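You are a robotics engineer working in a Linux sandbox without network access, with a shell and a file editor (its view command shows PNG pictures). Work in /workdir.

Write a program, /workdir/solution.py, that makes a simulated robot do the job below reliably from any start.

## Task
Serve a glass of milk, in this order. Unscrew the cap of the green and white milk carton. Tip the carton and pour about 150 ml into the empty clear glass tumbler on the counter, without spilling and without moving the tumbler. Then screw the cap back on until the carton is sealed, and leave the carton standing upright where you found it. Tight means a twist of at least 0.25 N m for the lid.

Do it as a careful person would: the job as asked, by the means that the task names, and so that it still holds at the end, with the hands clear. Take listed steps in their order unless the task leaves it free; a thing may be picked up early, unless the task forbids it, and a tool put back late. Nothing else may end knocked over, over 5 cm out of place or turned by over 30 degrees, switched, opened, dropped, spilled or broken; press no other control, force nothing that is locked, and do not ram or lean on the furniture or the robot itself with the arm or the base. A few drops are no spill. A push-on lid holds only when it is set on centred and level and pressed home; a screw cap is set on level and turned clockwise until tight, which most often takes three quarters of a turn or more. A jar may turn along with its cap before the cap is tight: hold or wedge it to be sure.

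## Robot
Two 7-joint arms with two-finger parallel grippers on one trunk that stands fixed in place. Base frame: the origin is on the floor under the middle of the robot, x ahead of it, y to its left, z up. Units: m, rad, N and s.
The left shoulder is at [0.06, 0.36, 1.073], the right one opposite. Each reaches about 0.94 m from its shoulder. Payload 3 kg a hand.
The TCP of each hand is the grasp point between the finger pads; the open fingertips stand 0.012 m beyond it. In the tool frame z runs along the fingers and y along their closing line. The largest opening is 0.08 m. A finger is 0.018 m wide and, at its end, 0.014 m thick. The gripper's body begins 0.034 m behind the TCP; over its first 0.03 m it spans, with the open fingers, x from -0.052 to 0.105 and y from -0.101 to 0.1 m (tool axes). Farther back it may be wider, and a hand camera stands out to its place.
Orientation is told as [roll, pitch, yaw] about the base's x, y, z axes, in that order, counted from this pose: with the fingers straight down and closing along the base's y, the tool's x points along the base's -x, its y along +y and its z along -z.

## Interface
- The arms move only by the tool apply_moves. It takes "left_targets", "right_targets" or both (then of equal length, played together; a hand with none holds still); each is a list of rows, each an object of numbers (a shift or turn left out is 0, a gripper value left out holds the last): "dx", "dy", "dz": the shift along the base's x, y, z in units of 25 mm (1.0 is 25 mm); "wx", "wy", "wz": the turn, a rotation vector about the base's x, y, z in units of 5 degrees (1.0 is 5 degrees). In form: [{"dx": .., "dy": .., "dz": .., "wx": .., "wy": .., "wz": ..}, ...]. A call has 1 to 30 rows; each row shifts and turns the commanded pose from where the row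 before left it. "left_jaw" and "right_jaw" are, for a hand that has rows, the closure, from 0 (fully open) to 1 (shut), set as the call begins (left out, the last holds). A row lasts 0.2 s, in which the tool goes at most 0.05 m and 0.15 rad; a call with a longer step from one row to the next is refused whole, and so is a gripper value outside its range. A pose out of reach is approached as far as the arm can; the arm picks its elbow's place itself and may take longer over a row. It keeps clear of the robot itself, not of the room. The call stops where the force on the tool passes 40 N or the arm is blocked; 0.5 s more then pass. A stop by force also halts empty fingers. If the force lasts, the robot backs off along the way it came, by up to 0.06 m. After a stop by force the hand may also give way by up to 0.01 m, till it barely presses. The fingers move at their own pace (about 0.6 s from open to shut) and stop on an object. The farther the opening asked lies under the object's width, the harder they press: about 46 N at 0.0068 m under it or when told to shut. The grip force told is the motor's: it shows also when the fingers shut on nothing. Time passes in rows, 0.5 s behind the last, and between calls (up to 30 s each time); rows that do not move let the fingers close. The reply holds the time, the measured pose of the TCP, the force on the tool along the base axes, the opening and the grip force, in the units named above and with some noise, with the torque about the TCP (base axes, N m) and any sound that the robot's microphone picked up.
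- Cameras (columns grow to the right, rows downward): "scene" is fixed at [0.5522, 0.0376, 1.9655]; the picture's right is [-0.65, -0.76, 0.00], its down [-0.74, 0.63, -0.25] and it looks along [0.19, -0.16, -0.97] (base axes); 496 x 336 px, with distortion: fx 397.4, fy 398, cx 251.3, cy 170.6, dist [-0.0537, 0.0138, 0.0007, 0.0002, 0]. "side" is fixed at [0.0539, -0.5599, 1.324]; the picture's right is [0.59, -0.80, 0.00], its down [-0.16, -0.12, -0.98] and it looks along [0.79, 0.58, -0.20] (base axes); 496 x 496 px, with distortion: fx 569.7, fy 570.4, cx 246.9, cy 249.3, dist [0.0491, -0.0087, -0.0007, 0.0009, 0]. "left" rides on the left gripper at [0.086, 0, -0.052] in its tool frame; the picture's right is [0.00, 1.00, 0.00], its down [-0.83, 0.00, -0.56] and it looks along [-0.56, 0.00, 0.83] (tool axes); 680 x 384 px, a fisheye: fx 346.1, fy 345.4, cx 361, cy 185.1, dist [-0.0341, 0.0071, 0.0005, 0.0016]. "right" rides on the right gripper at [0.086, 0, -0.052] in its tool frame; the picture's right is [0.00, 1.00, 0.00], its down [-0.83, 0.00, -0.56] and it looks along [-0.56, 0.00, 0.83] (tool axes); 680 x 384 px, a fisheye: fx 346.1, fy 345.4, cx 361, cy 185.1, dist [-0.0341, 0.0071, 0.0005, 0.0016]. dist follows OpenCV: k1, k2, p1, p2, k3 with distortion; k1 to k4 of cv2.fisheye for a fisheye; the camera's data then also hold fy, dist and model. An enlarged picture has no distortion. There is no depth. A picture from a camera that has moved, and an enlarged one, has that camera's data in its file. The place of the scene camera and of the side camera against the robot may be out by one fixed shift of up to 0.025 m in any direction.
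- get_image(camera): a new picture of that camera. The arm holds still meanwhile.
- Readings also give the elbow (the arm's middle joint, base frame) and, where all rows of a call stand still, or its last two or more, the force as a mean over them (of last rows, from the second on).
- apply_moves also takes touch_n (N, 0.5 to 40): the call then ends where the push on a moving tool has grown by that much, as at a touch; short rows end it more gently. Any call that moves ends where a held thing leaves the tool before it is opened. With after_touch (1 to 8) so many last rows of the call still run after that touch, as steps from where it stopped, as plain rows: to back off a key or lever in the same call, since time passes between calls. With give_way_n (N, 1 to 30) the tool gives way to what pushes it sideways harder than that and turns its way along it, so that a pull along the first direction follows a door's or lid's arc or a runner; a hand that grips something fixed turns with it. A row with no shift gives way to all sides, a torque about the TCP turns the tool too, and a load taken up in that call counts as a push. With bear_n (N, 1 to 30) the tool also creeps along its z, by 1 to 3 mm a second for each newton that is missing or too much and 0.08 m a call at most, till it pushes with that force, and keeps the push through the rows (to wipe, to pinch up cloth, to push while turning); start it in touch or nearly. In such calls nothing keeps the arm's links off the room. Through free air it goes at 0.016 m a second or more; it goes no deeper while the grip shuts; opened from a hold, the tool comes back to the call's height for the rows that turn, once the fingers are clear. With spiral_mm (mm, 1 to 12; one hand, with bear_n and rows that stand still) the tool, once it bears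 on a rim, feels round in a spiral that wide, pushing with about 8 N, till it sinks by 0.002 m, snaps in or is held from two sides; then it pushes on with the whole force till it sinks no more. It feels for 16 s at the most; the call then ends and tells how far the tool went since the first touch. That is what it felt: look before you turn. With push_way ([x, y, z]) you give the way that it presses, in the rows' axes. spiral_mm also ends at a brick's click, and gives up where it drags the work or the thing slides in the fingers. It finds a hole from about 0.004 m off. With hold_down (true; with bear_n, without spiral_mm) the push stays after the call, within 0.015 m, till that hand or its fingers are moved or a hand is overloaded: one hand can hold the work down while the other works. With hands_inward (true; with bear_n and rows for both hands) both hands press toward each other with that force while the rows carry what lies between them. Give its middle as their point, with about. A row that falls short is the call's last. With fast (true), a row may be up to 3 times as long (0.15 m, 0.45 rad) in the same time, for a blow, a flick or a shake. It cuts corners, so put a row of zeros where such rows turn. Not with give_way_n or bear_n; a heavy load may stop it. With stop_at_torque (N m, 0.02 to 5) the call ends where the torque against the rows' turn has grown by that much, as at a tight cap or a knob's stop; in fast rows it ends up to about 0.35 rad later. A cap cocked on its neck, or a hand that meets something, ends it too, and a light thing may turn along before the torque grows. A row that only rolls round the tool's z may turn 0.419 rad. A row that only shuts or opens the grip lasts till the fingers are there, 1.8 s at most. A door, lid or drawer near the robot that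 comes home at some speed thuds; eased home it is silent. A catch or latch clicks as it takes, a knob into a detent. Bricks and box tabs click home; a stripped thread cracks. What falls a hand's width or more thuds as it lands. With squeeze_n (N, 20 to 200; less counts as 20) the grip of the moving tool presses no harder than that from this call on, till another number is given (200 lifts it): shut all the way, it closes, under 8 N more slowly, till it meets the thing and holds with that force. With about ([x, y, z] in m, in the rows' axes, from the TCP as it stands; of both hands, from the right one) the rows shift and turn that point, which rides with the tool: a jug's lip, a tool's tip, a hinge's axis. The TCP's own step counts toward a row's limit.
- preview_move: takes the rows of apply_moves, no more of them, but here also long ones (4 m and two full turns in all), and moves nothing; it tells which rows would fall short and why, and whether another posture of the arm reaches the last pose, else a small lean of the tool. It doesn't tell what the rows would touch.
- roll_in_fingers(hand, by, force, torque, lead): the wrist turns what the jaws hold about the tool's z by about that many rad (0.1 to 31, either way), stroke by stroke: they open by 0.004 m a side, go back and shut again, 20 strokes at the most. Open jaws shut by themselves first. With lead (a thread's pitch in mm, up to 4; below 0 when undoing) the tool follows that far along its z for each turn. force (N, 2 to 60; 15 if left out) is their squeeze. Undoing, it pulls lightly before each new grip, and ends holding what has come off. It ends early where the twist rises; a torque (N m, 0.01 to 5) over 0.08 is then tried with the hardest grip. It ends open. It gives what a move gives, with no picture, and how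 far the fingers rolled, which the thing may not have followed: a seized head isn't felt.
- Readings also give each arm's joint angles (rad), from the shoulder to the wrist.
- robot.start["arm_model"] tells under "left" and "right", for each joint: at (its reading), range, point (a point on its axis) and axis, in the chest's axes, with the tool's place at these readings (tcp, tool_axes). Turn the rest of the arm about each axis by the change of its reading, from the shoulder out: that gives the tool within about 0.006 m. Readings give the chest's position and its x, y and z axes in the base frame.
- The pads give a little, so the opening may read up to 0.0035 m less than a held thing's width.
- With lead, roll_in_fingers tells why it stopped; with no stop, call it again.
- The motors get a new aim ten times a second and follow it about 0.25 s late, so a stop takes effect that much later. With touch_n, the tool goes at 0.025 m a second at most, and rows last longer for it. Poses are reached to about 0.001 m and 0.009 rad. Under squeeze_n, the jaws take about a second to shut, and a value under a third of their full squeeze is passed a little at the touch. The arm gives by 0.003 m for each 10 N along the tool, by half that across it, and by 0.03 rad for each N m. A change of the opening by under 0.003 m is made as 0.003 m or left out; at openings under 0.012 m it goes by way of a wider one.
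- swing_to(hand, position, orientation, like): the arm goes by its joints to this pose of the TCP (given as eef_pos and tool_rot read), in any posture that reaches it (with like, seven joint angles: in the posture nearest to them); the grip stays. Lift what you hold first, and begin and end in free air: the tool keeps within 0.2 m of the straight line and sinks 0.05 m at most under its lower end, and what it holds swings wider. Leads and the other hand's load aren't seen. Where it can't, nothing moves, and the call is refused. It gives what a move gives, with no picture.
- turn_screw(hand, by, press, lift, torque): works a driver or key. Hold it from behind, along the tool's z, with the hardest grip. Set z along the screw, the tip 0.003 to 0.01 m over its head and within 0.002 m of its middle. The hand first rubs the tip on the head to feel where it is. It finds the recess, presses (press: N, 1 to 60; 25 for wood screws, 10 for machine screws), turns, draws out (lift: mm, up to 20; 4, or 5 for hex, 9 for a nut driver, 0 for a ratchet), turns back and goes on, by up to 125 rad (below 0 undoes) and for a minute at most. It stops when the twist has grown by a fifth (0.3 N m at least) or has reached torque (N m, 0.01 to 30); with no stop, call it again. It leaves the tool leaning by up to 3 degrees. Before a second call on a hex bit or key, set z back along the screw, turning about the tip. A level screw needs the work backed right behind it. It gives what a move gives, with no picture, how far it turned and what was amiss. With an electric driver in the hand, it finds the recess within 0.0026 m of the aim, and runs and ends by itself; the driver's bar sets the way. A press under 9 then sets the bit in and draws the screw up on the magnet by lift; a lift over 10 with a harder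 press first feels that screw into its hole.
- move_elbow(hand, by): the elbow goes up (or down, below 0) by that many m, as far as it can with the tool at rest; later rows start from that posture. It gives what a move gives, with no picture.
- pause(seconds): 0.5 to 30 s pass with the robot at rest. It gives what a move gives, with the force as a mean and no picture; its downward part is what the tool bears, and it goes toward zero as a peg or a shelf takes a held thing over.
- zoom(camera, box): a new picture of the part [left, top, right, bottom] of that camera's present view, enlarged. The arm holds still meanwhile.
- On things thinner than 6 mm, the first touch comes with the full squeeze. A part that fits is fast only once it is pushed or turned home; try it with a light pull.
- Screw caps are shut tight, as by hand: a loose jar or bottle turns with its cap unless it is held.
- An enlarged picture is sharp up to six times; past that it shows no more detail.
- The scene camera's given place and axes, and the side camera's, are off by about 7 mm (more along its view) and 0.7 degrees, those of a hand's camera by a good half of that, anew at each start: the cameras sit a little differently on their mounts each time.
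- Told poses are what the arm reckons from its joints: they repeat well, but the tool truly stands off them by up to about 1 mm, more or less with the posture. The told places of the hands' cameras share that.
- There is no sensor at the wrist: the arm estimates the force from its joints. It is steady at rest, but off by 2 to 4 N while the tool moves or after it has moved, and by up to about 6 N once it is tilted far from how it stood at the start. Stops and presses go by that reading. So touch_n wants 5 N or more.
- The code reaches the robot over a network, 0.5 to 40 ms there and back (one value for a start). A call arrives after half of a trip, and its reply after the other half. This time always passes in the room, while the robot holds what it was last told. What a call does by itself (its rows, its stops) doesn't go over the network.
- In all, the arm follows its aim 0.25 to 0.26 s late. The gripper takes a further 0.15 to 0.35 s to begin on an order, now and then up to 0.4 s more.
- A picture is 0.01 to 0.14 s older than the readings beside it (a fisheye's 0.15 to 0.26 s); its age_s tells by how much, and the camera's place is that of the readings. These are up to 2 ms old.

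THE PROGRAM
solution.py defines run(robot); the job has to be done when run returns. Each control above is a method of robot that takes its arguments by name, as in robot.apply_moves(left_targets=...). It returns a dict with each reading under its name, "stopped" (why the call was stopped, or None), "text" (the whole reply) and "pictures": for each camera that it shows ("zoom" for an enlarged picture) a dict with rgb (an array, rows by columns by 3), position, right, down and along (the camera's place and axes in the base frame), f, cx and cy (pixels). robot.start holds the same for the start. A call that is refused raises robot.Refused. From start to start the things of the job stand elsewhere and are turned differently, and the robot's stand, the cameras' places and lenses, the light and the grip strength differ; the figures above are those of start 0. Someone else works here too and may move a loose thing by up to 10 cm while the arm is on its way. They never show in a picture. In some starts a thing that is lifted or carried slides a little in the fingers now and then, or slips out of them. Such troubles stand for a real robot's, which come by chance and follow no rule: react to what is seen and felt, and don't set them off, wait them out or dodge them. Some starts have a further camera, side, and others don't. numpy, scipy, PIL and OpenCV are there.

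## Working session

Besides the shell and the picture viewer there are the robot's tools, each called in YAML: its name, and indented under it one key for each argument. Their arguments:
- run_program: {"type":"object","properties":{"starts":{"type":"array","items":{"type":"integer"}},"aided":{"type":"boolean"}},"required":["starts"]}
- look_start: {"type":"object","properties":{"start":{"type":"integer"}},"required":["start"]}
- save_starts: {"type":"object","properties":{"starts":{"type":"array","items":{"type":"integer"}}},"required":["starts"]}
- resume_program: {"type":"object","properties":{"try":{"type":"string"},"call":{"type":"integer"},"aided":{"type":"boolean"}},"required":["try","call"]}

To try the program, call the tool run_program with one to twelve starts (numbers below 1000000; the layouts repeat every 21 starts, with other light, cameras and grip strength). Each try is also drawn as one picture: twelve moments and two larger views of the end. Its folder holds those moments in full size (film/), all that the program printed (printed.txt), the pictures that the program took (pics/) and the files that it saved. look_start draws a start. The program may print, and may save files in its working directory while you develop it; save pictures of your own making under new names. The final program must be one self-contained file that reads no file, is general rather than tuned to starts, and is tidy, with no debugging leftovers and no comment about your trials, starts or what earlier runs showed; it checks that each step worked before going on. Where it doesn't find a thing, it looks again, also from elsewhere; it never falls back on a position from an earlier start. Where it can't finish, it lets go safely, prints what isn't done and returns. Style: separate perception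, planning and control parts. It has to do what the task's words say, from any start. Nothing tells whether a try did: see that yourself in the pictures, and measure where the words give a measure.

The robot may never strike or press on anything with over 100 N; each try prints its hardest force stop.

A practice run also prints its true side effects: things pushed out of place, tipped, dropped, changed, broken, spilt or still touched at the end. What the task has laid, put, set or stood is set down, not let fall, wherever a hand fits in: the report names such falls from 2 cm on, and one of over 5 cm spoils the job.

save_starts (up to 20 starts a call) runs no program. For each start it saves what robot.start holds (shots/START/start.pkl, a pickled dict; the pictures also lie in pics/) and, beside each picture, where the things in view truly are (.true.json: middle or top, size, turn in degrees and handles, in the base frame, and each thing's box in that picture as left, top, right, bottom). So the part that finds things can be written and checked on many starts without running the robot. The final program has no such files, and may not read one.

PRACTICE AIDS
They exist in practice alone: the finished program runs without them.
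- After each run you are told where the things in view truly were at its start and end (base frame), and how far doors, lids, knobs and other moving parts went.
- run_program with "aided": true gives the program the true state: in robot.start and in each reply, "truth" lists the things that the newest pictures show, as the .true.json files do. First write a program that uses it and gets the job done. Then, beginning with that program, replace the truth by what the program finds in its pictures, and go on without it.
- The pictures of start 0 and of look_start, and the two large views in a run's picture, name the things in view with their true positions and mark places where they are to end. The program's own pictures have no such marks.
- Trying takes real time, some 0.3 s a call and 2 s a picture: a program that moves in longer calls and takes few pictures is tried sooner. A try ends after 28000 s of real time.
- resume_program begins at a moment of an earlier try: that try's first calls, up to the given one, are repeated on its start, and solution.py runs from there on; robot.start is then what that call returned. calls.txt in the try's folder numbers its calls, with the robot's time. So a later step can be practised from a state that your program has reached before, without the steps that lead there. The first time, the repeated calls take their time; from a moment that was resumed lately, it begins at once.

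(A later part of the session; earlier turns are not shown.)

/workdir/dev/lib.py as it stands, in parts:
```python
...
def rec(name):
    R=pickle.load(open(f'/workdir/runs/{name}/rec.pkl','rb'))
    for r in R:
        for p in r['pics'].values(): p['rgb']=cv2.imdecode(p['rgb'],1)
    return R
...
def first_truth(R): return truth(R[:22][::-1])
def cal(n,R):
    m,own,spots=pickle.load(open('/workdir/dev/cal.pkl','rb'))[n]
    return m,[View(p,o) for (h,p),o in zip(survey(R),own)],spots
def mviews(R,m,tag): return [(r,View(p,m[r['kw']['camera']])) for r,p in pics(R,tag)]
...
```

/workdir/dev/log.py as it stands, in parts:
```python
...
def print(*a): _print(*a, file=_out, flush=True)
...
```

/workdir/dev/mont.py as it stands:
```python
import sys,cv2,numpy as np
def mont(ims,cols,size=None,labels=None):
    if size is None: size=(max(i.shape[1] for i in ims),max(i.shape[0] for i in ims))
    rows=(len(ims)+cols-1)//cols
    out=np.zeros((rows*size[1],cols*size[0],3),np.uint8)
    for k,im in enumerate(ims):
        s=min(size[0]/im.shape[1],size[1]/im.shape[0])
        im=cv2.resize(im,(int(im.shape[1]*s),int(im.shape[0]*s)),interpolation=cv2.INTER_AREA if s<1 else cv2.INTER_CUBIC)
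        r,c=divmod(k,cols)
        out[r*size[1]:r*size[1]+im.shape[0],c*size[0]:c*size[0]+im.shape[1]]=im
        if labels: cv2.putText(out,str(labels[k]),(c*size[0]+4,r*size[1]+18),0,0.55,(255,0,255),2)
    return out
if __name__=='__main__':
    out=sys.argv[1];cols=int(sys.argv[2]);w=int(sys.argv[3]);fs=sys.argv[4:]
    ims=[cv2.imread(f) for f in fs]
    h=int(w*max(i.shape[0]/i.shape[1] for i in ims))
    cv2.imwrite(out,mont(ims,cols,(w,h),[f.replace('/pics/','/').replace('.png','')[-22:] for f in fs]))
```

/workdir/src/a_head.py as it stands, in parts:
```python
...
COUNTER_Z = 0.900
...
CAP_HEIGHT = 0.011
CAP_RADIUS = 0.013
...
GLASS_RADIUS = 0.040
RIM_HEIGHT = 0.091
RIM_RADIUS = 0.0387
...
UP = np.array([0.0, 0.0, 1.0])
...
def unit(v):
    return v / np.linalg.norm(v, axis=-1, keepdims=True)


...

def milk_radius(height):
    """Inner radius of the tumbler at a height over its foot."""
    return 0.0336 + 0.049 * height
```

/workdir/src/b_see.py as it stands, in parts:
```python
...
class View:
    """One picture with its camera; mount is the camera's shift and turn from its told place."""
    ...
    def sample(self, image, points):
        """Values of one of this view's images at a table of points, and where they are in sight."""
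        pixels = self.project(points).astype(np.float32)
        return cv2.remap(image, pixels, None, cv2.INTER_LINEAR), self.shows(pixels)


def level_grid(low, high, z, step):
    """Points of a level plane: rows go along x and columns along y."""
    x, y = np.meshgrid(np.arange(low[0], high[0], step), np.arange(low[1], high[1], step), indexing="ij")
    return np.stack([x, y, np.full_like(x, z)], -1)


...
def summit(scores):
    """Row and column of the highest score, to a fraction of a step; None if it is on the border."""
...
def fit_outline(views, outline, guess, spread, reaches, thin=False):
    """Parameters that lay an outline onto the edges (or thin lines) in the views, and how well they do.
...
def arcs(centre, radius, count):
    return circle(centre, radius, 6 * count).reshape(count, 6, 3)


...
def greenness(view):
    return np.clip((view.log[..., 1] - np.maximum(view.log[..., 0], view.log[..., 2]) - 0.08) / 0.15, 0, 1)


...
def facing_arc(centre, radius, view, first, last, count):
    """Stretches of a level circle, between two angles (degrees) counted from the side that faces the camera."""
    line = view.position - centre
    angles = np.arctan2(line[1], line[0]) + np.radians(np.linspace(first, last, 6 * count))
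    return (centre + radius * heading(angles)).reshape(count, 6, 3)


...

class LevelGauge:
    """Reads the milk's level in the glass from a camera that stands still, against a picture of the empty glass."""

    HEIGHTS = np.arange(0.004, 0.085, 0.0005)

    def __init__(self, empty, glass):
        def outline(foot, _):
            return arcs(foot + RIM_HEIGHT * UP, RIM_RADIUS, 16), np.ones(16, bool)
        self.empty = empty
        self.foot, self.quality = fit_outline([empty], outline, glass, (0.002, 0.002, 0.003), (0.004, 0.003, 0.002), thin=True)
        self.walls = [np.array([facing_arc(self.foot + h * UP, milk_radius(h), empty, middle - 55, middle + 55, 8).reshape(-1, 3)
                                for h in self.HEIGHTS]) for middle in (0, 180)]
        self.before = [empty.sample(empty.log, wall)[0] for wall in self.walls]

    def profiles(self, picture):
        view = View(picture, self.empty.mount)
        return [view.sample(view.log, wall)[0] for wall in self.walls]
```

View /workdir/start0/pics/000_side.png

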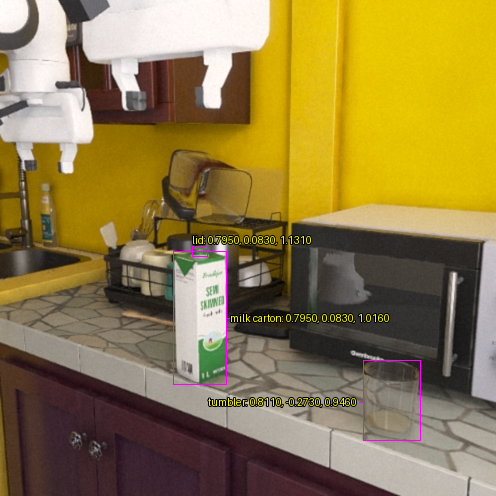

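```bash
cd /workdir && python3 - <<'E'
s=open('src/b_see.py').read()
s=s[:s.index('class LevelGauge')]
s+='''def find_cap(view, guess, reach):
    """Middle of the foot of the cap that lies on the counter within reach of guess; None if it is not seen."""
    step = 0.0007
    grid = level_grid(guess[:2] - reach - 0.03, guess[:2] + reach + 0.03, COUNTER_Z + CAP_HEIGHT / 2, step)
    green, seen = view.sample(greenness(view), grid)
    ray = guess + CAP_HEIGHT / 2 * UP - view.position
    lean, along = CAP_HEIGHT / 2 * np.hypot(*ray[:2]) / abs(ray[2]), unit(ray * [1, 1, 0])
    local = level_grid((-40 * step,) * 2, (40.5 * step,) * 2, 0, step)
    out = np.linalg.norm(local - np.clip(local @ along, -lean, lean)[..., None] * along, axis=-1) - CAP_RADIUS
    inside, around = (out > -0.004) & (out < 0), (out > 0) & (out < 0.004)
    scores = cv2.filter2D(np.sqrt(green) * seen, -1, inside / inside.sum() - around / around.sum(), borderType=cv2.BORDER_CONSTANT)
    best = summit(scores)
    if best is not None and scores.max() > 0.4:
        return np.append(grid[0, 0, :2] + best * step, COUNTER_Z)


def milk_radius(height):
    """Inner radius of the tumbler at a height over its foot."""
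    return 0.0336 + 0.049 * height


def milk_volume(level):
    low, high = milk_radius(GLASS_FLOOR), milk_radius(level)
    return 1e6 * np.pi * max(level - GLASS_FLOOR, 0) * (low * low + low * high + high * high) / 3


class LevelGauge:
    """Reads the milk in the glass from a camera that stands still, against a picture of the empty glass.

    The surface draws a line at the same height on the near and on the far wall.
    """

    STEP = 0.0005
    HEIGHTS = np.arange(0.002, 0.082, STEP)

    def __init__(self, empty, glass):
        def outline(foot, _):
            return arcs(foot + RIM_HEIGHT * UP, RIM_RADIUS, 16), np.ones(16, bool)
        self.foot, self.quality = fit_outline([empty], outline, glass, (0.002, 0.002, 0.003), (0.004, 0.003, 0.002), thin=True)
        self.walls = [np.array([facing_arc(self.foot + h * UP, milk_radius(h), empty, middle - 55, middle + 55, 10).reshape(-1, 3)
                                for h in self.HEIGHTS]) for middle in (0, 180)]
        self.empty, self.before = empty, self._steps(empty)

    def _steps(self, view):
        """Change of colour with height, in ten strips of either wall."""
        strips = np.array([view.sample(view.log, wall)[0] for wall in self.walls]).reshape(2, len(self.HEIGHTS), 10, 6, 3).mean(3)
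        return 4 * ndimage.gaussian_filter1d(strips, 1.6, axis=1, order=1, mode="nearest")

    def read(self, picture, highest):
        """The level (m) up to the highest that is possible, and how clear its lines are (0 to 1)."""
        steps = self._steps(View({**self.empty.picture, "rgb": picture["rgb"]}, self.empty.mount))
        new = np.minimum(np.linalg.norm(steps, axis=-1), np.linalg.norm(steps - self.before, axis=-1))
        new = np.maximum(new - 0.01, 0) / (new + 0.08)
        rows, strips = np.arange(len(self.HEIGHTS))[:, None], np.arange(10)
        near, far = (np.max([ndimage.map_coordinates(wall, np.broadcast_arrays(rows + slant * (strips - 4.5), strips), order=1).mean(1)
                             for slant in np.arange(-0.8, 0.81, 0.2)], 0) for wall in new)
        score = (near + ndimage.maximum_filter1d(far, 9)) / 2
        best = np.argmax(score * (self.HEIGHTS > GLASS_FLOOR + 0.004) * (self.HEIGHTS < highest))
        self.dbg = near, far, score
        return self.HEIGHTS[best], score[best]
'''
open('src/b_see.py','w').write(s)
a=open('src/a_head.py').read()
a=a[:a.index("\n\ndef milk_radius")]
a=a.replace("RIM_HEIGHT =","GLASS_FLOOR = 0.009\nRIM_HEIGHT =")
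open('src/a_head.py','w').write(a)
E
cd dev; cat > t18.py <<'E'
from lib import *
for n,degs in (('006_start1',range(52,87)),('006_start2',range(52,94))):
    R=rec(n); m,views,spots=cal(n,R); g=np.array([*first_truth(R)['tumbler']['centre'][:2],.9])
    G=LevelGauge(mviews(R,m,'empty')[0][1],g)
    for r,v in mviews(R,m,'pour'):
        if r['tag']=='poured' or float(r['tag'].split()[1]) in degs:
            h,q=G.read(v.picture,1); near,far,score=G.dbg; k=np.argmin(abs(G.HEIGHTS-h)); rival=score[(abs(G.HEIGHTS-h)>.004)&(G.HEIGHTS>.013)].max()
            kk=slice(max(k-8,0),k+9)
            print(r['tag'],f'{h*1000:.1f} {milk_volume(h):.0f} q={q:.2f} rival {rival:.2f} near {near[k]:.2f} far {far[kk].max():.2f} at {G.HEIGHTS[kk][far[kk].argmax()]*1000:.1f} floor {G.HEIGHTS[near[:24].argmax()]*1000:.1f} {near[:24].max():.2f}')
E
python3 t18.py
```

```text
pour 52.0 62.5 210 q=0.06 rival 0.06 near 0.04 far 0.09 at 62.5 floor 13.5 0.07
pour 54.0 78.0 277 q=0.11 rival 0.10 near 0.04 far 0.17 at 76.0 floor 13.5 0.09
pour 56.0 58.0 191 q=0.07 rival 0.06 near 0.04 far 0.10 at 60.0 floor 13.0 0.08
pour 58.0 13.5 16 q=0.07 rival 0.06 near 0.10 far 0.07 at 9.5 floor 13.5 0.10
pour 60.0 13.5 16 q=0.12 rival 0.09 near 0.13 far 0.11 at 12.0 floor 12.5 0.13
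pour 62.0 63.0 212 q=0.08 rival 0.07 near 0.04 far 0.12 at 62.5 floor 13.0 0.11
pour 64.0 13.5 16 q=0.07 rival 0.05 near 0.09 far 0.06 at 11.0 floor 12.5 0.12
pour 66.0 13.5 16 q=0.13 rival 0.06 near 0.14 far 0.12 at 9.5 floor 12.5 0.15
pour 68.0 13.5 16 q=0.12 rival 0.09 near 0.17 far 0.07 at 11.5 floor 13.5 0.17
pour 70.0 13.5 16 q=0.11 rival 0.10 near 0.15 far 0.08 at 12.5 floor 13.5 0.15
pour 72.0 13.5 16 q=0.11 rival 0.08 near 0.15 far 0.08 at 9.5 floor 12.5 0.15
pour 73.0 14.0 18 q=0.23 rival 0.22 near 0.28 far 0.24 at 10.0 floor 13.5 0.28
pour 74.0 13.5 16 q=0.54 rival 0.44 near 0.44 far 0.67 at 11.0 floor 13.5 0.44
pour 75.0 13.5 16 q=0.65 rival 0.30 near 0.77 far 0.56 at 10.5 floor 11.5 0.87
pour 76.0 13.5 16 q=0.69 rival 0.46 near 0.77 far 0.60 at 14.0 floor 10.5 0.88
pour 77.0 17.5 31 q=0.67 rival 0.47 near 0.72 far 0.63 at 17.5 floor 10.0 0.89
pour 78.0 21.0 44 q=0.58 rival 0.25 near 0.68 far 0.48 at 20.5 floor 10.0 0.89
pour 79.0 25.5 62 q=0.56 rival 0.30 near 0.67 far 0.44 at 24.0 floor 10.0 0.89
pour 80.0 28.0 71 q=0.49 rival 0.23 near 0.65 far 0.34 at 27.5 floor 10.0 0.89
pour 81.0 34.0 94 q=0.50 rival 0.29 near 0.67 far 0.33 at 33.0 floor 10.0 0.89
pour 82.0 39.0 114 q=0.45 rival 0.27 near 0.65 far 0.24 at 38.5 floor 10.0 0.89
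pour 83.0 45.5 140 q=0.52 rival 0.35 near 0.67 far 0.37 at 46.0 floor 10.0 0.89
pour 84.0 51.5 164 q=0.55 rival 0.32 near 0.67 far 0.44 at 52.0 floor 10.0 0.89
pour 85.0 59.0 195 q=0.51 rival 0.34 near 0.66 far 0.35 at 58.5 floor 10.0 0.89
pour 86.0 65.5 223 q=0.52 rival 0.33 near 0.67 far 0.38 at 68.5 floor 10.0 0.89
poured 13.5 16 q=0.34 rival 0.33 near 0.56 far 0.13 at 11.0 floor 4.5 0.92
poured 69.5 240 q=0.41 rival 0.37 near 0.22 far 0.61 at 67.5 floor 4.5 0.91
pour 52.0 65.0 221 q=0.12 rival 0.12 near 0.05 far 0.20 at 64.0 floor 13.5 0.12
pour 54.0 64.0 216 q=0.08 rival 0.07 near 0.05 far 0.10 at 62.5 floor 13.5 0.06
pour 56.0 65.5 223 q=0.14 rival 0.14 near 0.06 far 0.24 at 68.0 floor 11.0 0.11
pour 58.0 64.5 219 q=0.09 rival 0.07 near 0.03 far 0.14 at 64.0 floor 10.5 0.04
pour 60.0 65.0 221 q=0.10 rival 0.09 near 0.06 far 0.14 at 64.5 floor 10.0 0.07
pour 62.0 69.5 240 q=0.08 rival 0.07 near 0.06 far 0.11 at 68.0 floor 4.0 0.03
pour 64.0 64.0 216 q=0.12 rival 0.11 near 0.06 far 0.18 at 65.5 floor 6.5 0.09
pour 66.0 62.5 210 q=0.15 rival 0.14 near 0.09 far 0.22 at 65.5 floor 6.5 0.12
pour 68.0 64.0 216 q=0.11 rival 0.09 near 0.07 far 0.16 at 62.5 floor 13.0 0.07
pour 70.0 64.5 219 q=0.13 rival 0.08 near 0.07 far 0.19 at 64.0 floor 11.5 0.08
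pour 72.0 62.5 210 q=0.11 rival 0.09 near 0.07 far 0.15 at 64.0 floor 13.5 0.09
pour 73.0 49.0 154 q=0.09 rival 0.07 near 0.12 far 0.06 at 47.0 floor 13.0 0.07
pour 74.0 64.5 219 q=0.10 rival 0.08 near 0.08 far 0.12 at 64.5 floor 13.5 0.06
pour 75.0 62.5 210 q=0.13 rival 0.11 near 0.07 far 0.18 at 64.0 floor 13.0 0.08
pour 76.0 62.5 210 q=0.12 rival 0.10 near 0.07 far 0.17 at 62.0 floor 11.0 0.09
pour 77.0 64.5 219 q=0.12 rival 0.08 near 0.06 far 0.17 at 64.0 floor 11.0 0.09
pour 78.0 49.0 154 q=0.08 rival 0.07 near 0.10 far 0.06 at 46.5 floor 11.0 0.08
pour 79.0 64.5 219 q=0.13 rival 0.08 near 0.07 far 0.19 at 65.5 floor 13.0 0.08
pour 80.0 47.0 146 q=0.32 rival 0.32 near 0.40 far 0.27 at 44.0 floor 12.5 0.06
pour 81.0 14.0 18 q=0.63 rival 0.43 near 0.71 far 0.56 at 13.0 floor 12.0 0.79
pour 82.0 16.5 28 q=0.69 rival 0.35 near 0.54 far 0.84 at 15.5 floor 10.0 0.92
pour 83.0 20.5 43 q=0.73 rival 0.42 near 0.61 far 0.85 at 19.0 floor 10.0 0.92
pour 84.0 25.5 62 q=0.72 rival 0.52 near 0.59 far 0.85 at 24.0 floor 10.0 0.92
pour 85.0 31.5 85 q=0.72 rival 0.46 near 0.61 far 0.82 at 29.5 floor 10.0 0.92
pour 86.0 37.0 106 q=0.71 rival 0.43 near 0.60 far 0.83 at 36.0 floor 10.0 0.92
pour 87.0 42.0 126 q=0.69 rival 0.43 near 0.60 far 0.78 at 43.0 floor 10.0 0.92
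pour 88.0 49.0 154 q=0.68 rival 0.48 near 0.58 far 0.78 at 49.5 floor 10.0 0.92
pour 89.0 57.0 187 q=0.63 rival 0.43 near 0.69 far 0.56 at 56.5 floor 10.0 0.92
poured 60.5 202 q=0.57 rival 0.33 near 0.68 far 0.56 at 64.5 floor 11.0 0.92
poured 60.5 202 q=0.56 rival 0.30 near 0.65 far 0.55 at 64.5 floor 10.5 0.92
```

```bash
cd /workdir/runs; for r in 008 009 010; do echo == $r; grep -n "def run" -A24 ${r}_start14/solution.py | head -26 | cut -c1-190 | sed -n 7,26p | head -0; done; cut -c1-200 010_start14/log.txt | awk 'NR>16' | sed 's/\] 0.02[0-9]* | A/] A/' | cut -c1-165 | head -48; cat 010_start14/printed.txt
```

```text
== 008
== 009
== 010
#12 apply_moves text: stops so far: 1, the hardest at 40 N
turn 0 7 t=172.7 B [0.5837 0.0627 1.1604] 149.8 [-0.7  0.8 -0.7] [-0.15 -0.03  0.03] A [-0.6  2.7 -6.1] [-0.04  0.07 -0.17] 
#13 apply_moves text: stops so far: 1, the hardest at 40 N
turn 0 8 t=173.4 B [0.5839 0.0628 1.161 ] 139.8 [ 0.1  0.4 -1.2] [-0.05  0.06  0.1 ] A [-0.6  3.  -6. ] [-0.04  0.08 -0.2 ] ([0.584, 0.063, 1.154], -141.0, 0, [0.584
#15 apply_moves text: stops so far: 1, the hardest at 40 N
turn 0 9 t=174.1 B [0.5837 0.0627 1.1604] 129.9 [-0.5 -1.2 -1.3] [ 0.04 -0.06 -0.07] A [-0.7  2.5 -6. ] [ 0.06  0.08 -0.12] 
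#16 apply_moves text: stops so far: 1, the hardest at 40 N
turn 0 10 t=174.8 B [0.5839 0.0629 1.1603] 119.8 [-1.4 -0.6 -1.3] [-0.04 -0.05 -0.04] A [-0.9  2.5 -5.8] [ 0.05  0.1  -0.12] 
#17 apply_moves text: stops so far: 1, the hardest at 40 N
turn 0 11 t=175.5 B [0.5841 0.0622 1.1597] 109.8 [ 1.4  0.2 -4.3] [ 0.06  0.   -0.08] A [-1.3  2.1 -3.6] [-0.04  0.06 -0.22] 
#18 apply_moves text: stops so far: 1, the hardest at 40 N
turn 0 12 t=176.2 B [0.5842 0.0625 1.1596] 99.7 [-0.7  1.5 -5.1] [-0.25 -0.1  -0.01] A [-1.   2.6 -3.3] [-0.11  0.08 -0.22] ([0.584, 0.062, 1.153], 179.0, 0, [0.584,
#20 apply_moves text: stops so far: 1, the hardest at 40 N
#21 apply_moves text: stops so far: 1, the hardest at 40 N
#22 apply_moves text: stops so far: 1, the hardest at 40 N
regrip t=180.4 B [0.5842 0.0624 1.1605] -130.3 [-1.3  0.6 -2.7] [-0.11 -0.18 -0.08] A [-0.4  2.2 -5.3] [-0.16  0.03 -0.11] ([0.584, 0.062, 1.152], 179.0, 0, [0.584, 
#24 apply_moves text: stops so far: 1, the hardest at 40 N
turn 1 0 t=181.2 B [0.5841 0.0622 1.1604] -140.4 [ 0.4  0.5 -0.9] [-0.15 -0.33 -0.03] A [-1.5  2.3 -5.2] [-0.12  0.09 -0.16] ([0.584, 0.062, 1.152], 169.0, 1, [0.583
#26 apply_moves text: stops so far: 1, the hardest at 40 N
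turn 1 1 t=181.9 B [0.5841 0.0624 1.1603] -150.2 [-0.6  0.8 -0.7] [-0.22 -0.23 -0.1 ] A [-0.9  2.8 -5.6] [-0.04  0.16 -0.2 ] 
#27 apply_moves text: stops so far: 1, the hardest at 40 N
turn 1 2 t=182.6 B [0.5843 0.0625 1.1599] -160.2 [-0.1  1.7 -1.8] [-0.25 -0.12 -0.09] A [-0.8  1.8 -5.5] [ 0.02  0.22 -0.27] 
#28 apply_moves text: stops so far: 1, the hardest at 40 N
turn 1 3 t=183.4 B [0.5839 0.0629 1.1597] -170.3 [ 1.1  0.3 -2.5] [-0.36  0.   -0.07] A [-1.8  1.7 -5.9] [ 0.28  0.12 -0.41] 
#29 apply_moves text: stops so far: 1, the hardest at 40 N
turn 1 4 t=184.1 B [0.584  0.0625 1.1596] 179.7 [ 0.6  1.9 -3.3] [-0.56 -0.13  0.02] A [-1.9  1.9 -4.8] [ 0.31  0.13 -0.42] ([0.584, 0.063, 1.151], 129.0, 0, [0.583,
#31 apply_moves text: stops so far: 1, the hardest at 40 N
turn 1 5 t=184.9 B [0.5841 0.0625 1.1594] 169.8 [-0.2  1.   0.2] [-0.46 -0.07 -0.03] A [-1.2  1.6 -5.8] [ 0.31  0.12 -0.38] 
#32 apply_moves text: stops so far: 1, the hardest at 40 N
turn 1 6 t=185.6 B [0.5841 0.0626 1.1594] 159.7 [-0.6  1.8 -1.7] [-0.49 -0.13  0.07] A [-1.3  1.8 -5.7] [ 0.3   0.08 -0.4 ] 
#33 apply_moves text: stops so far: 1, the hardest at 40 N
turn 1 7 t=186.3 B [0.5839 0.0626 1.1593] 149.9 [-1.   0.6 -1. ] [-0.25 -0.05  0.  ] A [-1.6  1.8 -5.6] [ 0.42  0.06 -0.35] 
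#34 apply_moves text: stops so far: 1, the hardest at 40 N
turn 1 8 t=187.1 B [0.5837 0.0624 1.1593] 139.9 [ 0.1  1.1 -2.1] [-0.39  0.08  0.06] A [-1.2  1.4 -5.6] [ 0.51  0.11 -0.44] ([0.584, 0.062, 1.151], 90.0, 0, [0.584, 
#36 apply_moves text: stops so far: 1, the hardest at 40 N
turn 1 9 t=187.9 B [0.5833 0.0629 1.1591] 129.7 [ 1.8  2.6 -1.1] [-0.32  0.12 -0.09] A [-1.7  1.2 -5.6] [ 0.21  0.13 -0.33] 
#37 apply_moves text: stops so far: 1, the hardest at 40 N
turn 1 10 t=188.7 B [0.5835 0.0627 1.1591] 119.7 [ 0.4  2.1 -1.4] [-0.29  0.04 -0.05] A [-1.5  1.3 -5.6] [ 0.2   0.23 -0.45] 
#38 apply_moves text: stops so far: 1, the hardest at 40 N
turn 1 11 t=189.4 B [0.5838 0.0629 1.1589] 110.0 [-0.2  2.6 -1. ] [-0.25 -0.2  -0.07] A [-1.6  1.6 -5.5] [ 0.14  0.36 -0.43] 
#39 apply_moves text: stops so far: 1, the hardest at 40 N
turn 1 12 t=190.1 B [0.5839 0.0632 1.1589] 99.8 [-1.6  1.8 -2.1] [-0.1  -0.2  -0.08] A [-1.2  1.2 -4.9] [ 0.03  0.46 -0.43] ([0.584, 0.063, 1.15], 50.0, 1, [0.584, 0
#41 apply_moves text: stops so far: 1, the hardest at 40 N
#42 apply_moves text: stops so far: 1, the hardest at 40 N
#43 apply_moves text: stops so far: 1, the hardest at 40 N
regrip t=194.7 B [0.5838 0.0626 1.1586] -130.1 [-0.5  1.4 -2.5] [-0.16  0.06 -0.12] A [-0.6  3.2 -5.4] [-0.12  0.2  -0.24] ([0.584, 0.063, 1.151], 50.0, 1, [0.584, 0
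#45 apply_moves text: stops so far: 1, the hardest at 40 N
turn 2 0 t=195.4 B [0.584  0.0625 1.1586] -135.2 [-1.3  0.3 -1.9] [-0.05 -0.04 -0.09] A [-0.3  2.7 -5.5] [-0.09  0.22 -0.22] ([0.584, 0.063, 1.151], 44.0, 1, [0.584,
#end
```

```bash
cd /workdir/runs; cut -c1-230 009_start14/log.txt | head -30
```

```text
start t=165.0 B [0.5839 0.0626 1.1697] -130.2 [-0.4  0.2 -1.8] [-0.05  0.04  0.  ] 0.026 | A [0.5792 0.0597 1.0599] [-0.3  2.4 -5. ] [-0.09  0.13 -0.19] ([0.584, 0.063, 1.163], -51.0, 1, [0.584, 0.062, 1.035], 1)
[[-2.86234, 2.86234], [-1.72788, 1.72788], [-2.86234, 2.86234], [0.10472, 3.03687], [-2.86234, 2.86234], [-0.57596, 3.12414], [-3.64774, 2.07694]]
=== offset (0.0, 0.0)
above t=166.0 B [0.5839 0.0626 1.1697] -130.2 [-0.3  0.3 -1.9] [-0.06  0.05  0.  ] 0.026 | A [0.5792 0.0597 1.0599] [-0.5  2.7 -4.8] [-0.1   0.14 -0.2 ] ([0.584, 0.063, 1.163], -51.0, 0, [0.584, 0.062, 1.035], 1)
touch t=169.1 B [0.5843 0.0621 1.1589] -130.2 [0.5 1.1 1.9] [-0.47  0.04 -0.05] 0.026 | A [0.5791 0.0601 1.0595] [-0.6  3.5 -9.4] [ 0.01  0.15 -0.15] ([0.584, 0.062, 1.152], -51.0, 0, [0.584, 0.062, 1.034], 0)
#7 apply_moves text: the right tool went since the first touch: [0.002, -0.0022, -0.0006]
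spiral t=185.9 B [0.5866 0.0599 1.1584] -130.3 [0.2 6.3 5.2] [-0.08 -0.24  0.  ] 0.026 | A [0.5781 0.0571 1.0593] [ -2.3  -3.3 -11.2] [ 0.41  0.07 -0.32] ([0.586, 0.06, 1.152], -52.0, 2, [0.582, 0.059, 1.034], 2)
turned t=187.7 B [0.5866 0.0595 1.158 ] -175.0 [1.6 4.8 3.6] [-0.43 -0.15 -0.06] 0.026 | A [0.5785 0.058  1.0594] [ -2.7  -2.9 -11.3] [ 0.71  0.2  -0.23] ([0.586, 0.06, 1.151], -97.0, 2, [0.582, 0.06, 1.034], 2)
pulled t=189.3 B [0.5867 0.0589 1.1599] -175.0 [ 0.7  5.8 -1.7] [-0.28 -0.19 -0.06] 0.026 | A [0.5787 0.0573 1.0611] [-2.  -3.1 -6. ] [ 0.61  0.36 -0.32] ([0.586, 0.059, 1.153], -97.0, 2, [0.583, 0.06, 1.036], 2)
undone t=191.5 B [0.5865 0.0596 1.1595] -130.1 [-0.6  4.7  1. ] [-0.03 -0.07 -0.11] 0.026 | A [0.5788 0.0577 1.0605] [-1.8 -2.6 -8.3] [ 0.36  0.32 -0.35] ([0.586, 0.06, 1.153], -52.0, 2, [0.583, 0.059, 1.035], 2)
undone more t=192.9 B [0.586  0.0596 1.1602] -100.3 [-0.5  7.2  0.2] [-0.13 -0.06 -0.02] 0.026 | A [0.5787 0.0576 1.0611] [-0.8 -2.  -6.5] [ 0.11  0.09 -0.31] ([0.586, 0.06, 1.153], -22.0, 2, [0.583, 0.059, 1.036], 1)
lift t=194.3 B [0.5864 0.0599 1.1622] -100.4 [-1.1  5.9 -2.7] [-0.02 -0.04  0.03] 0.026 | A [0.5791 0.0576 1.0615] [-0.6 -1.7 -4. ] [ 0.2   0.11 -0.3 ] ([0.586, 0.06, 1.156], -22.0, 2, [0.583, 0.06, 1.036], 1)
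lift t=195.7 B [0.5868 0.0574 1.17  ] -100.5 [-1.4 -0.2 -0.4] [ 0.01 -0.14  0.05] 0.026 | A [0.5795 0.06   1.0606] [-1.   2.8 -4.6] [-0.1   0.15 -0.33] ([0.586, 0.058, 1.163], -22.0, 2, [0.584, 0.062, 1.035], 2)
=== offset (0.002, 0.0)
above t=197.6 B [0.5853 0.0628 1.1703] -130.1 [-0.5 -0.5 -1.5] [ 0.03 -0.09 -0.06] 0.026 | A [0.5794 0.0599 1.0605] [-0.8  2.9 -4.2] [-0.22  0.05 -0.35] ([0.585, 0.063, 1.164], -52.0, 2, [0.583, 0.061, 1.035], 2)
#25 t=200.6 apply_moves STOP: stopped in row 12 (right hand): the force on the tool changed by as much as was asked; the commanded pose now lies on the row's line, as far along as the tool got
touch t=200.6 B [0.5858 0.063  1.1625] -130.1 [ 0.1  0.8 -2.3] [-0.05 -0.03 -0.04] 0.026 | A [0.5795 0.0598 1.0589] [-1.   2.9 -5.3] [-0.1   0.07 -0.26] ([0.586, 0.063, 1.156], -52.0, 2, [0.583, 0.061, 1.034], 2)
#27 t=207.6 apply_moves STOP: stopped in row 3 (left hand): the force on the tool passed its limit at 40 N (the readings are from after the stop); the commanded pose is now the measured one
#27 apply_moves text: the right tool went since the first touch: [0.0035, 0.0005, -0.0023]
#27 apply_moves text: stops so far: 1, the hardest at 40 N
spiral t=207.6 B [0.5884 0.0632 1.1591] -130.7 [-1.  -0.2 -4.5] [-0.12 -0.03 -0.05] 0.026 | A [0.5804 0.0591 1.0601] [ 0.   3.7 -3.1] [-0.2   0.21 -0.35] ([0.588, 0.063, 1.152], -52.0, 2, [0.584, 0.061, 1.035], 2)
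#29 apply_moves text: stops so far: 1, the hardest at 40 N
turned t=209.4 B [0.5883 0.0626 1.1583] -175.8 [ 0.1 -2.2 -4.3] [-0.34 -0.11 -0.01] 0.026 | A [0.5802 0.0596 1.0599] [-1.4  4.9 -2.1] [ 0.14  0.21 -0.33] ([0.588, 0.063, 1.151], -97.0, 2, [0.584, 0.062, 1.035], 2)
#31 apply_moves text: stops so far: 1, the hardest at 40 N
pulled t=210.9 B [0.5884 0.0631 1.1604] -175.6 [ -1.5  -2.2 -13.7] [-0.36 -0.04  0.02] 0.026 | A [0.5809 0.0598 1.0619] [-0.2  5.7  5.5] [ 0.19 -0.16 -0.41] ([0.588, 0.063, 1.154], -97.0, 2, [0.585, 0.062, 1.037], 2)
#33 apply_moves text: stops so far: 1, the hardest at 40 N
#34 apply_moves text: stops so far: 1, the hardest at 40 N
undone t=213.2 B [0.5885 0.0631 1.1599] -130.8 [ -1.   -2.4 -10.1] [-0.07 -0.04 -0.04] 0.026 | A [0.5805 0.0591 1.0611] [-0.2  3.5  4. ] [-0.12 -0.06 -0.19] ([0.588, 0.063, 1.153], -53.0, 2, [0.585, 0.061, 1.036], 2)
#36 apply_moves text: stops so far: 1, the hardest at 40 N
undone more t=214.6 B [0.5885 0.0634 1.1632] -100.9 [ 0.   0.5 -2.5] [-0.04  0.02  0.06] 0.026 | A [0.5803 0.0595 1.059 ] [ 0.3  1.8 -4.8] [-0.11 -0.03 -0.27] ([0.588, 0.064, 1.157], -23.0, 2, [0.584, 0.061, 1.034], 2)
```

```bash
cd /workdir/runs; grep "^turn [23]\|^regrip\|crack" 010_start14/log.txt | tail -n +3| awk '{$1=$1};1' | sed -E 's/B \[[^]]*\]//; s/\(.*//' | awk 'NR>3' | sed -E 's/t=[0-9.]+//' | cut -c1-130 | head -32; tail -3 010_start14/log.txt | cut -c1-200
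```

```text
turn 2 3   -150.1 [-1.5 0. -1.8] [-0.13 -0.07 -0.06] 0.026 | A [ 1.2 3.5 -3.7] [-0.07 0.41 -0.26]
turn 2 4   -155.1 [-1.1 0.4 -3.2] [-0.12 -0.18 -0.08] 0.026 | A [ 0.3 3.3 -2.5] [-0.03 0.37 -0.23] 
turn 2 5   -160.1 [-1.7 -0.5 -1.2] [ 0. -0.25 -0.07] 0.026 | A [ 0.3 3.4 -2. ] [-0.02 0.36 -0.24]
turn 2 6   -165.1 [-1.4 0.1 -3.2] [-0.05 -0.1 -0.07] 0.026 | A [ 0.4 3.2 -2. ] [ 0. 0.35 -0.22]
turn 2 7   -170.1 [-1.5 1. -3.4] [-0.1 -0.06 -0.14] 0.026 | A [ 0.7 3.5 -1.9] [ 0.08 0.37 -0.25]
turn 2 8   -175.2 [ 0.2 -0.1 -2.6] [ 0. 0.08 -0.17] 0.026 | A [ 0.5 3.4 -1.9] [ 0.09 0.34 -0.28] 
turn 2 9   179.9 [-1.9 1.5 -3.6] [-0.26 -0.13 -0.18] 0.026 | A [ 0.7 3.4 -0.7] [ 0. 0.37 -0.34]
turn 2 10   175.0 [-3. 0.2 -2.1] [-0.07 -0.19 -0.06] 0.026 | A [ 0.3 3.1 -1.6] [ 0. 0.29 -0.35]
turn 2 11   169.8 [-0.6 0. -2.5] [ 0. -0.04 -0.01] 0.026 | A [ 0. 3.2 -1.2] [-0.03 0.29 -0.41]
turn 2 12   164.8 [-1.2 2.6 -0.9] [-0.26 -0.07 0. ] 0.026 | A [ 0.4 3.2 -1.1] [-0.06 0.28 -0.28] 
turn 2 13   159.8 [-0.6 -0.4 -2.8] [-0.07 -0.07 0.05] 0.026 | A [ 0. 2.9 -0.1] [-0.08 0.34 -0.32]
turn 2 14   154.9 [ 0.1 0.3 -2. ] [-0.15 -0.03 -0.05] 0.026 | A [0.2 3.4 0.4] [ 0.1 0.43 -0.28]
turn 2 15   149.9 [-1.3 -0.3 -3.2] [-0.27 -0.07 -0.05] 0.026 | A [-0.1 4. 0.9] [ 0.02 0.42 -0.37]
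turn 2 16   145.0 [-2.8 2. -3.4] [-0.35 -0.26 -0.02] 0.026 | A [-0.2 3.6 1.7] [-0.11 0.33 -0.24] 
turn 2 17   139.9 [-2.4 1.2 -2.7] [-0.16 -0.16 -0.02] 0.026 | A [0.1 2.9 1.9] [-0.02 0.35 -0.31]
turn 2 18   134.8 [-1.6 0.8 -2.3] [-0.21 -0.12 -0.05] 0.026 | A [0.6 3.2 1.7] [-0.06 0.42 -0.21]
turn 2 19   129.9 [-1.9 0.8 -3.2] [-0.19 -0.11 0.03] 0.026 | A [0.6 3.3 1.3] [-0.03 0.37 -0.21]
turn 2 20   124.9 [-1.2 1.5 -3.3] [-0.31 0.03 0.01] 0.026 | A [0.6 2.8 1.6] [ 0.09 0.21 -0.36] 
turn 2 21   120.1 [-1.7 -0.4 -4.7] [-0.1 -0.03 0.15] 0.026 | A [0.6 2.5 1.2] [ 0.04 0.25 -0.5 ]
turn 2 22   115.4 [-3.5 0.2 -3.9] [-0.07 -0.21 0.19] 0.026 | A [0.6 2.3 1.2] [ 0.03 0.22 -0.61]
turn 2 23   110.2 [-1.6 0.9 -4. ] [-0.2 -0.1 0.33] 0.026 | A [-0.9 1.7 2.1] [ 0.03 0.07 -0.68]
turn 2 24   105.5 [-1. 2.9 -5.3] [-0.43 -0.21 0.44] 0.026 | A [-1.2 2. 3.5] [ 0.03 -0.04 -0.76] 
turn 2 25   100.9 [-1.9 0.5 -6.3] [-0.15 -0.16 0.6 ] 0.026 | A [-0.5 2.4 3.3] [-0.15 -0.02 -0.88]
regrip   -130.1 [-1.6 0.6 -2.3] [-0.06 -0.13 0.01] 0.0258 | A [-0.1 2.4 -4.4] [-0.02 0.06 -0.2 ] 
#79 apply_moves text: stops so far: 1, the hardest at 40 N
#80 apply_moves text: stops so far: 1, the hardest at 40 N
regrip t=219.9 B [0.5838 0.0626 1.1588] -130.1 [-1.6  0.6 -2.3] [-0.06 -0.13  0.01] 0.0258 | A [-0.1  2.4 -4.4] [-0.02  0.06 -0.2 ] ([0.584, 0.063, 1.15], -77.0, 0, [0.584, 0.062, 1.035])
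```

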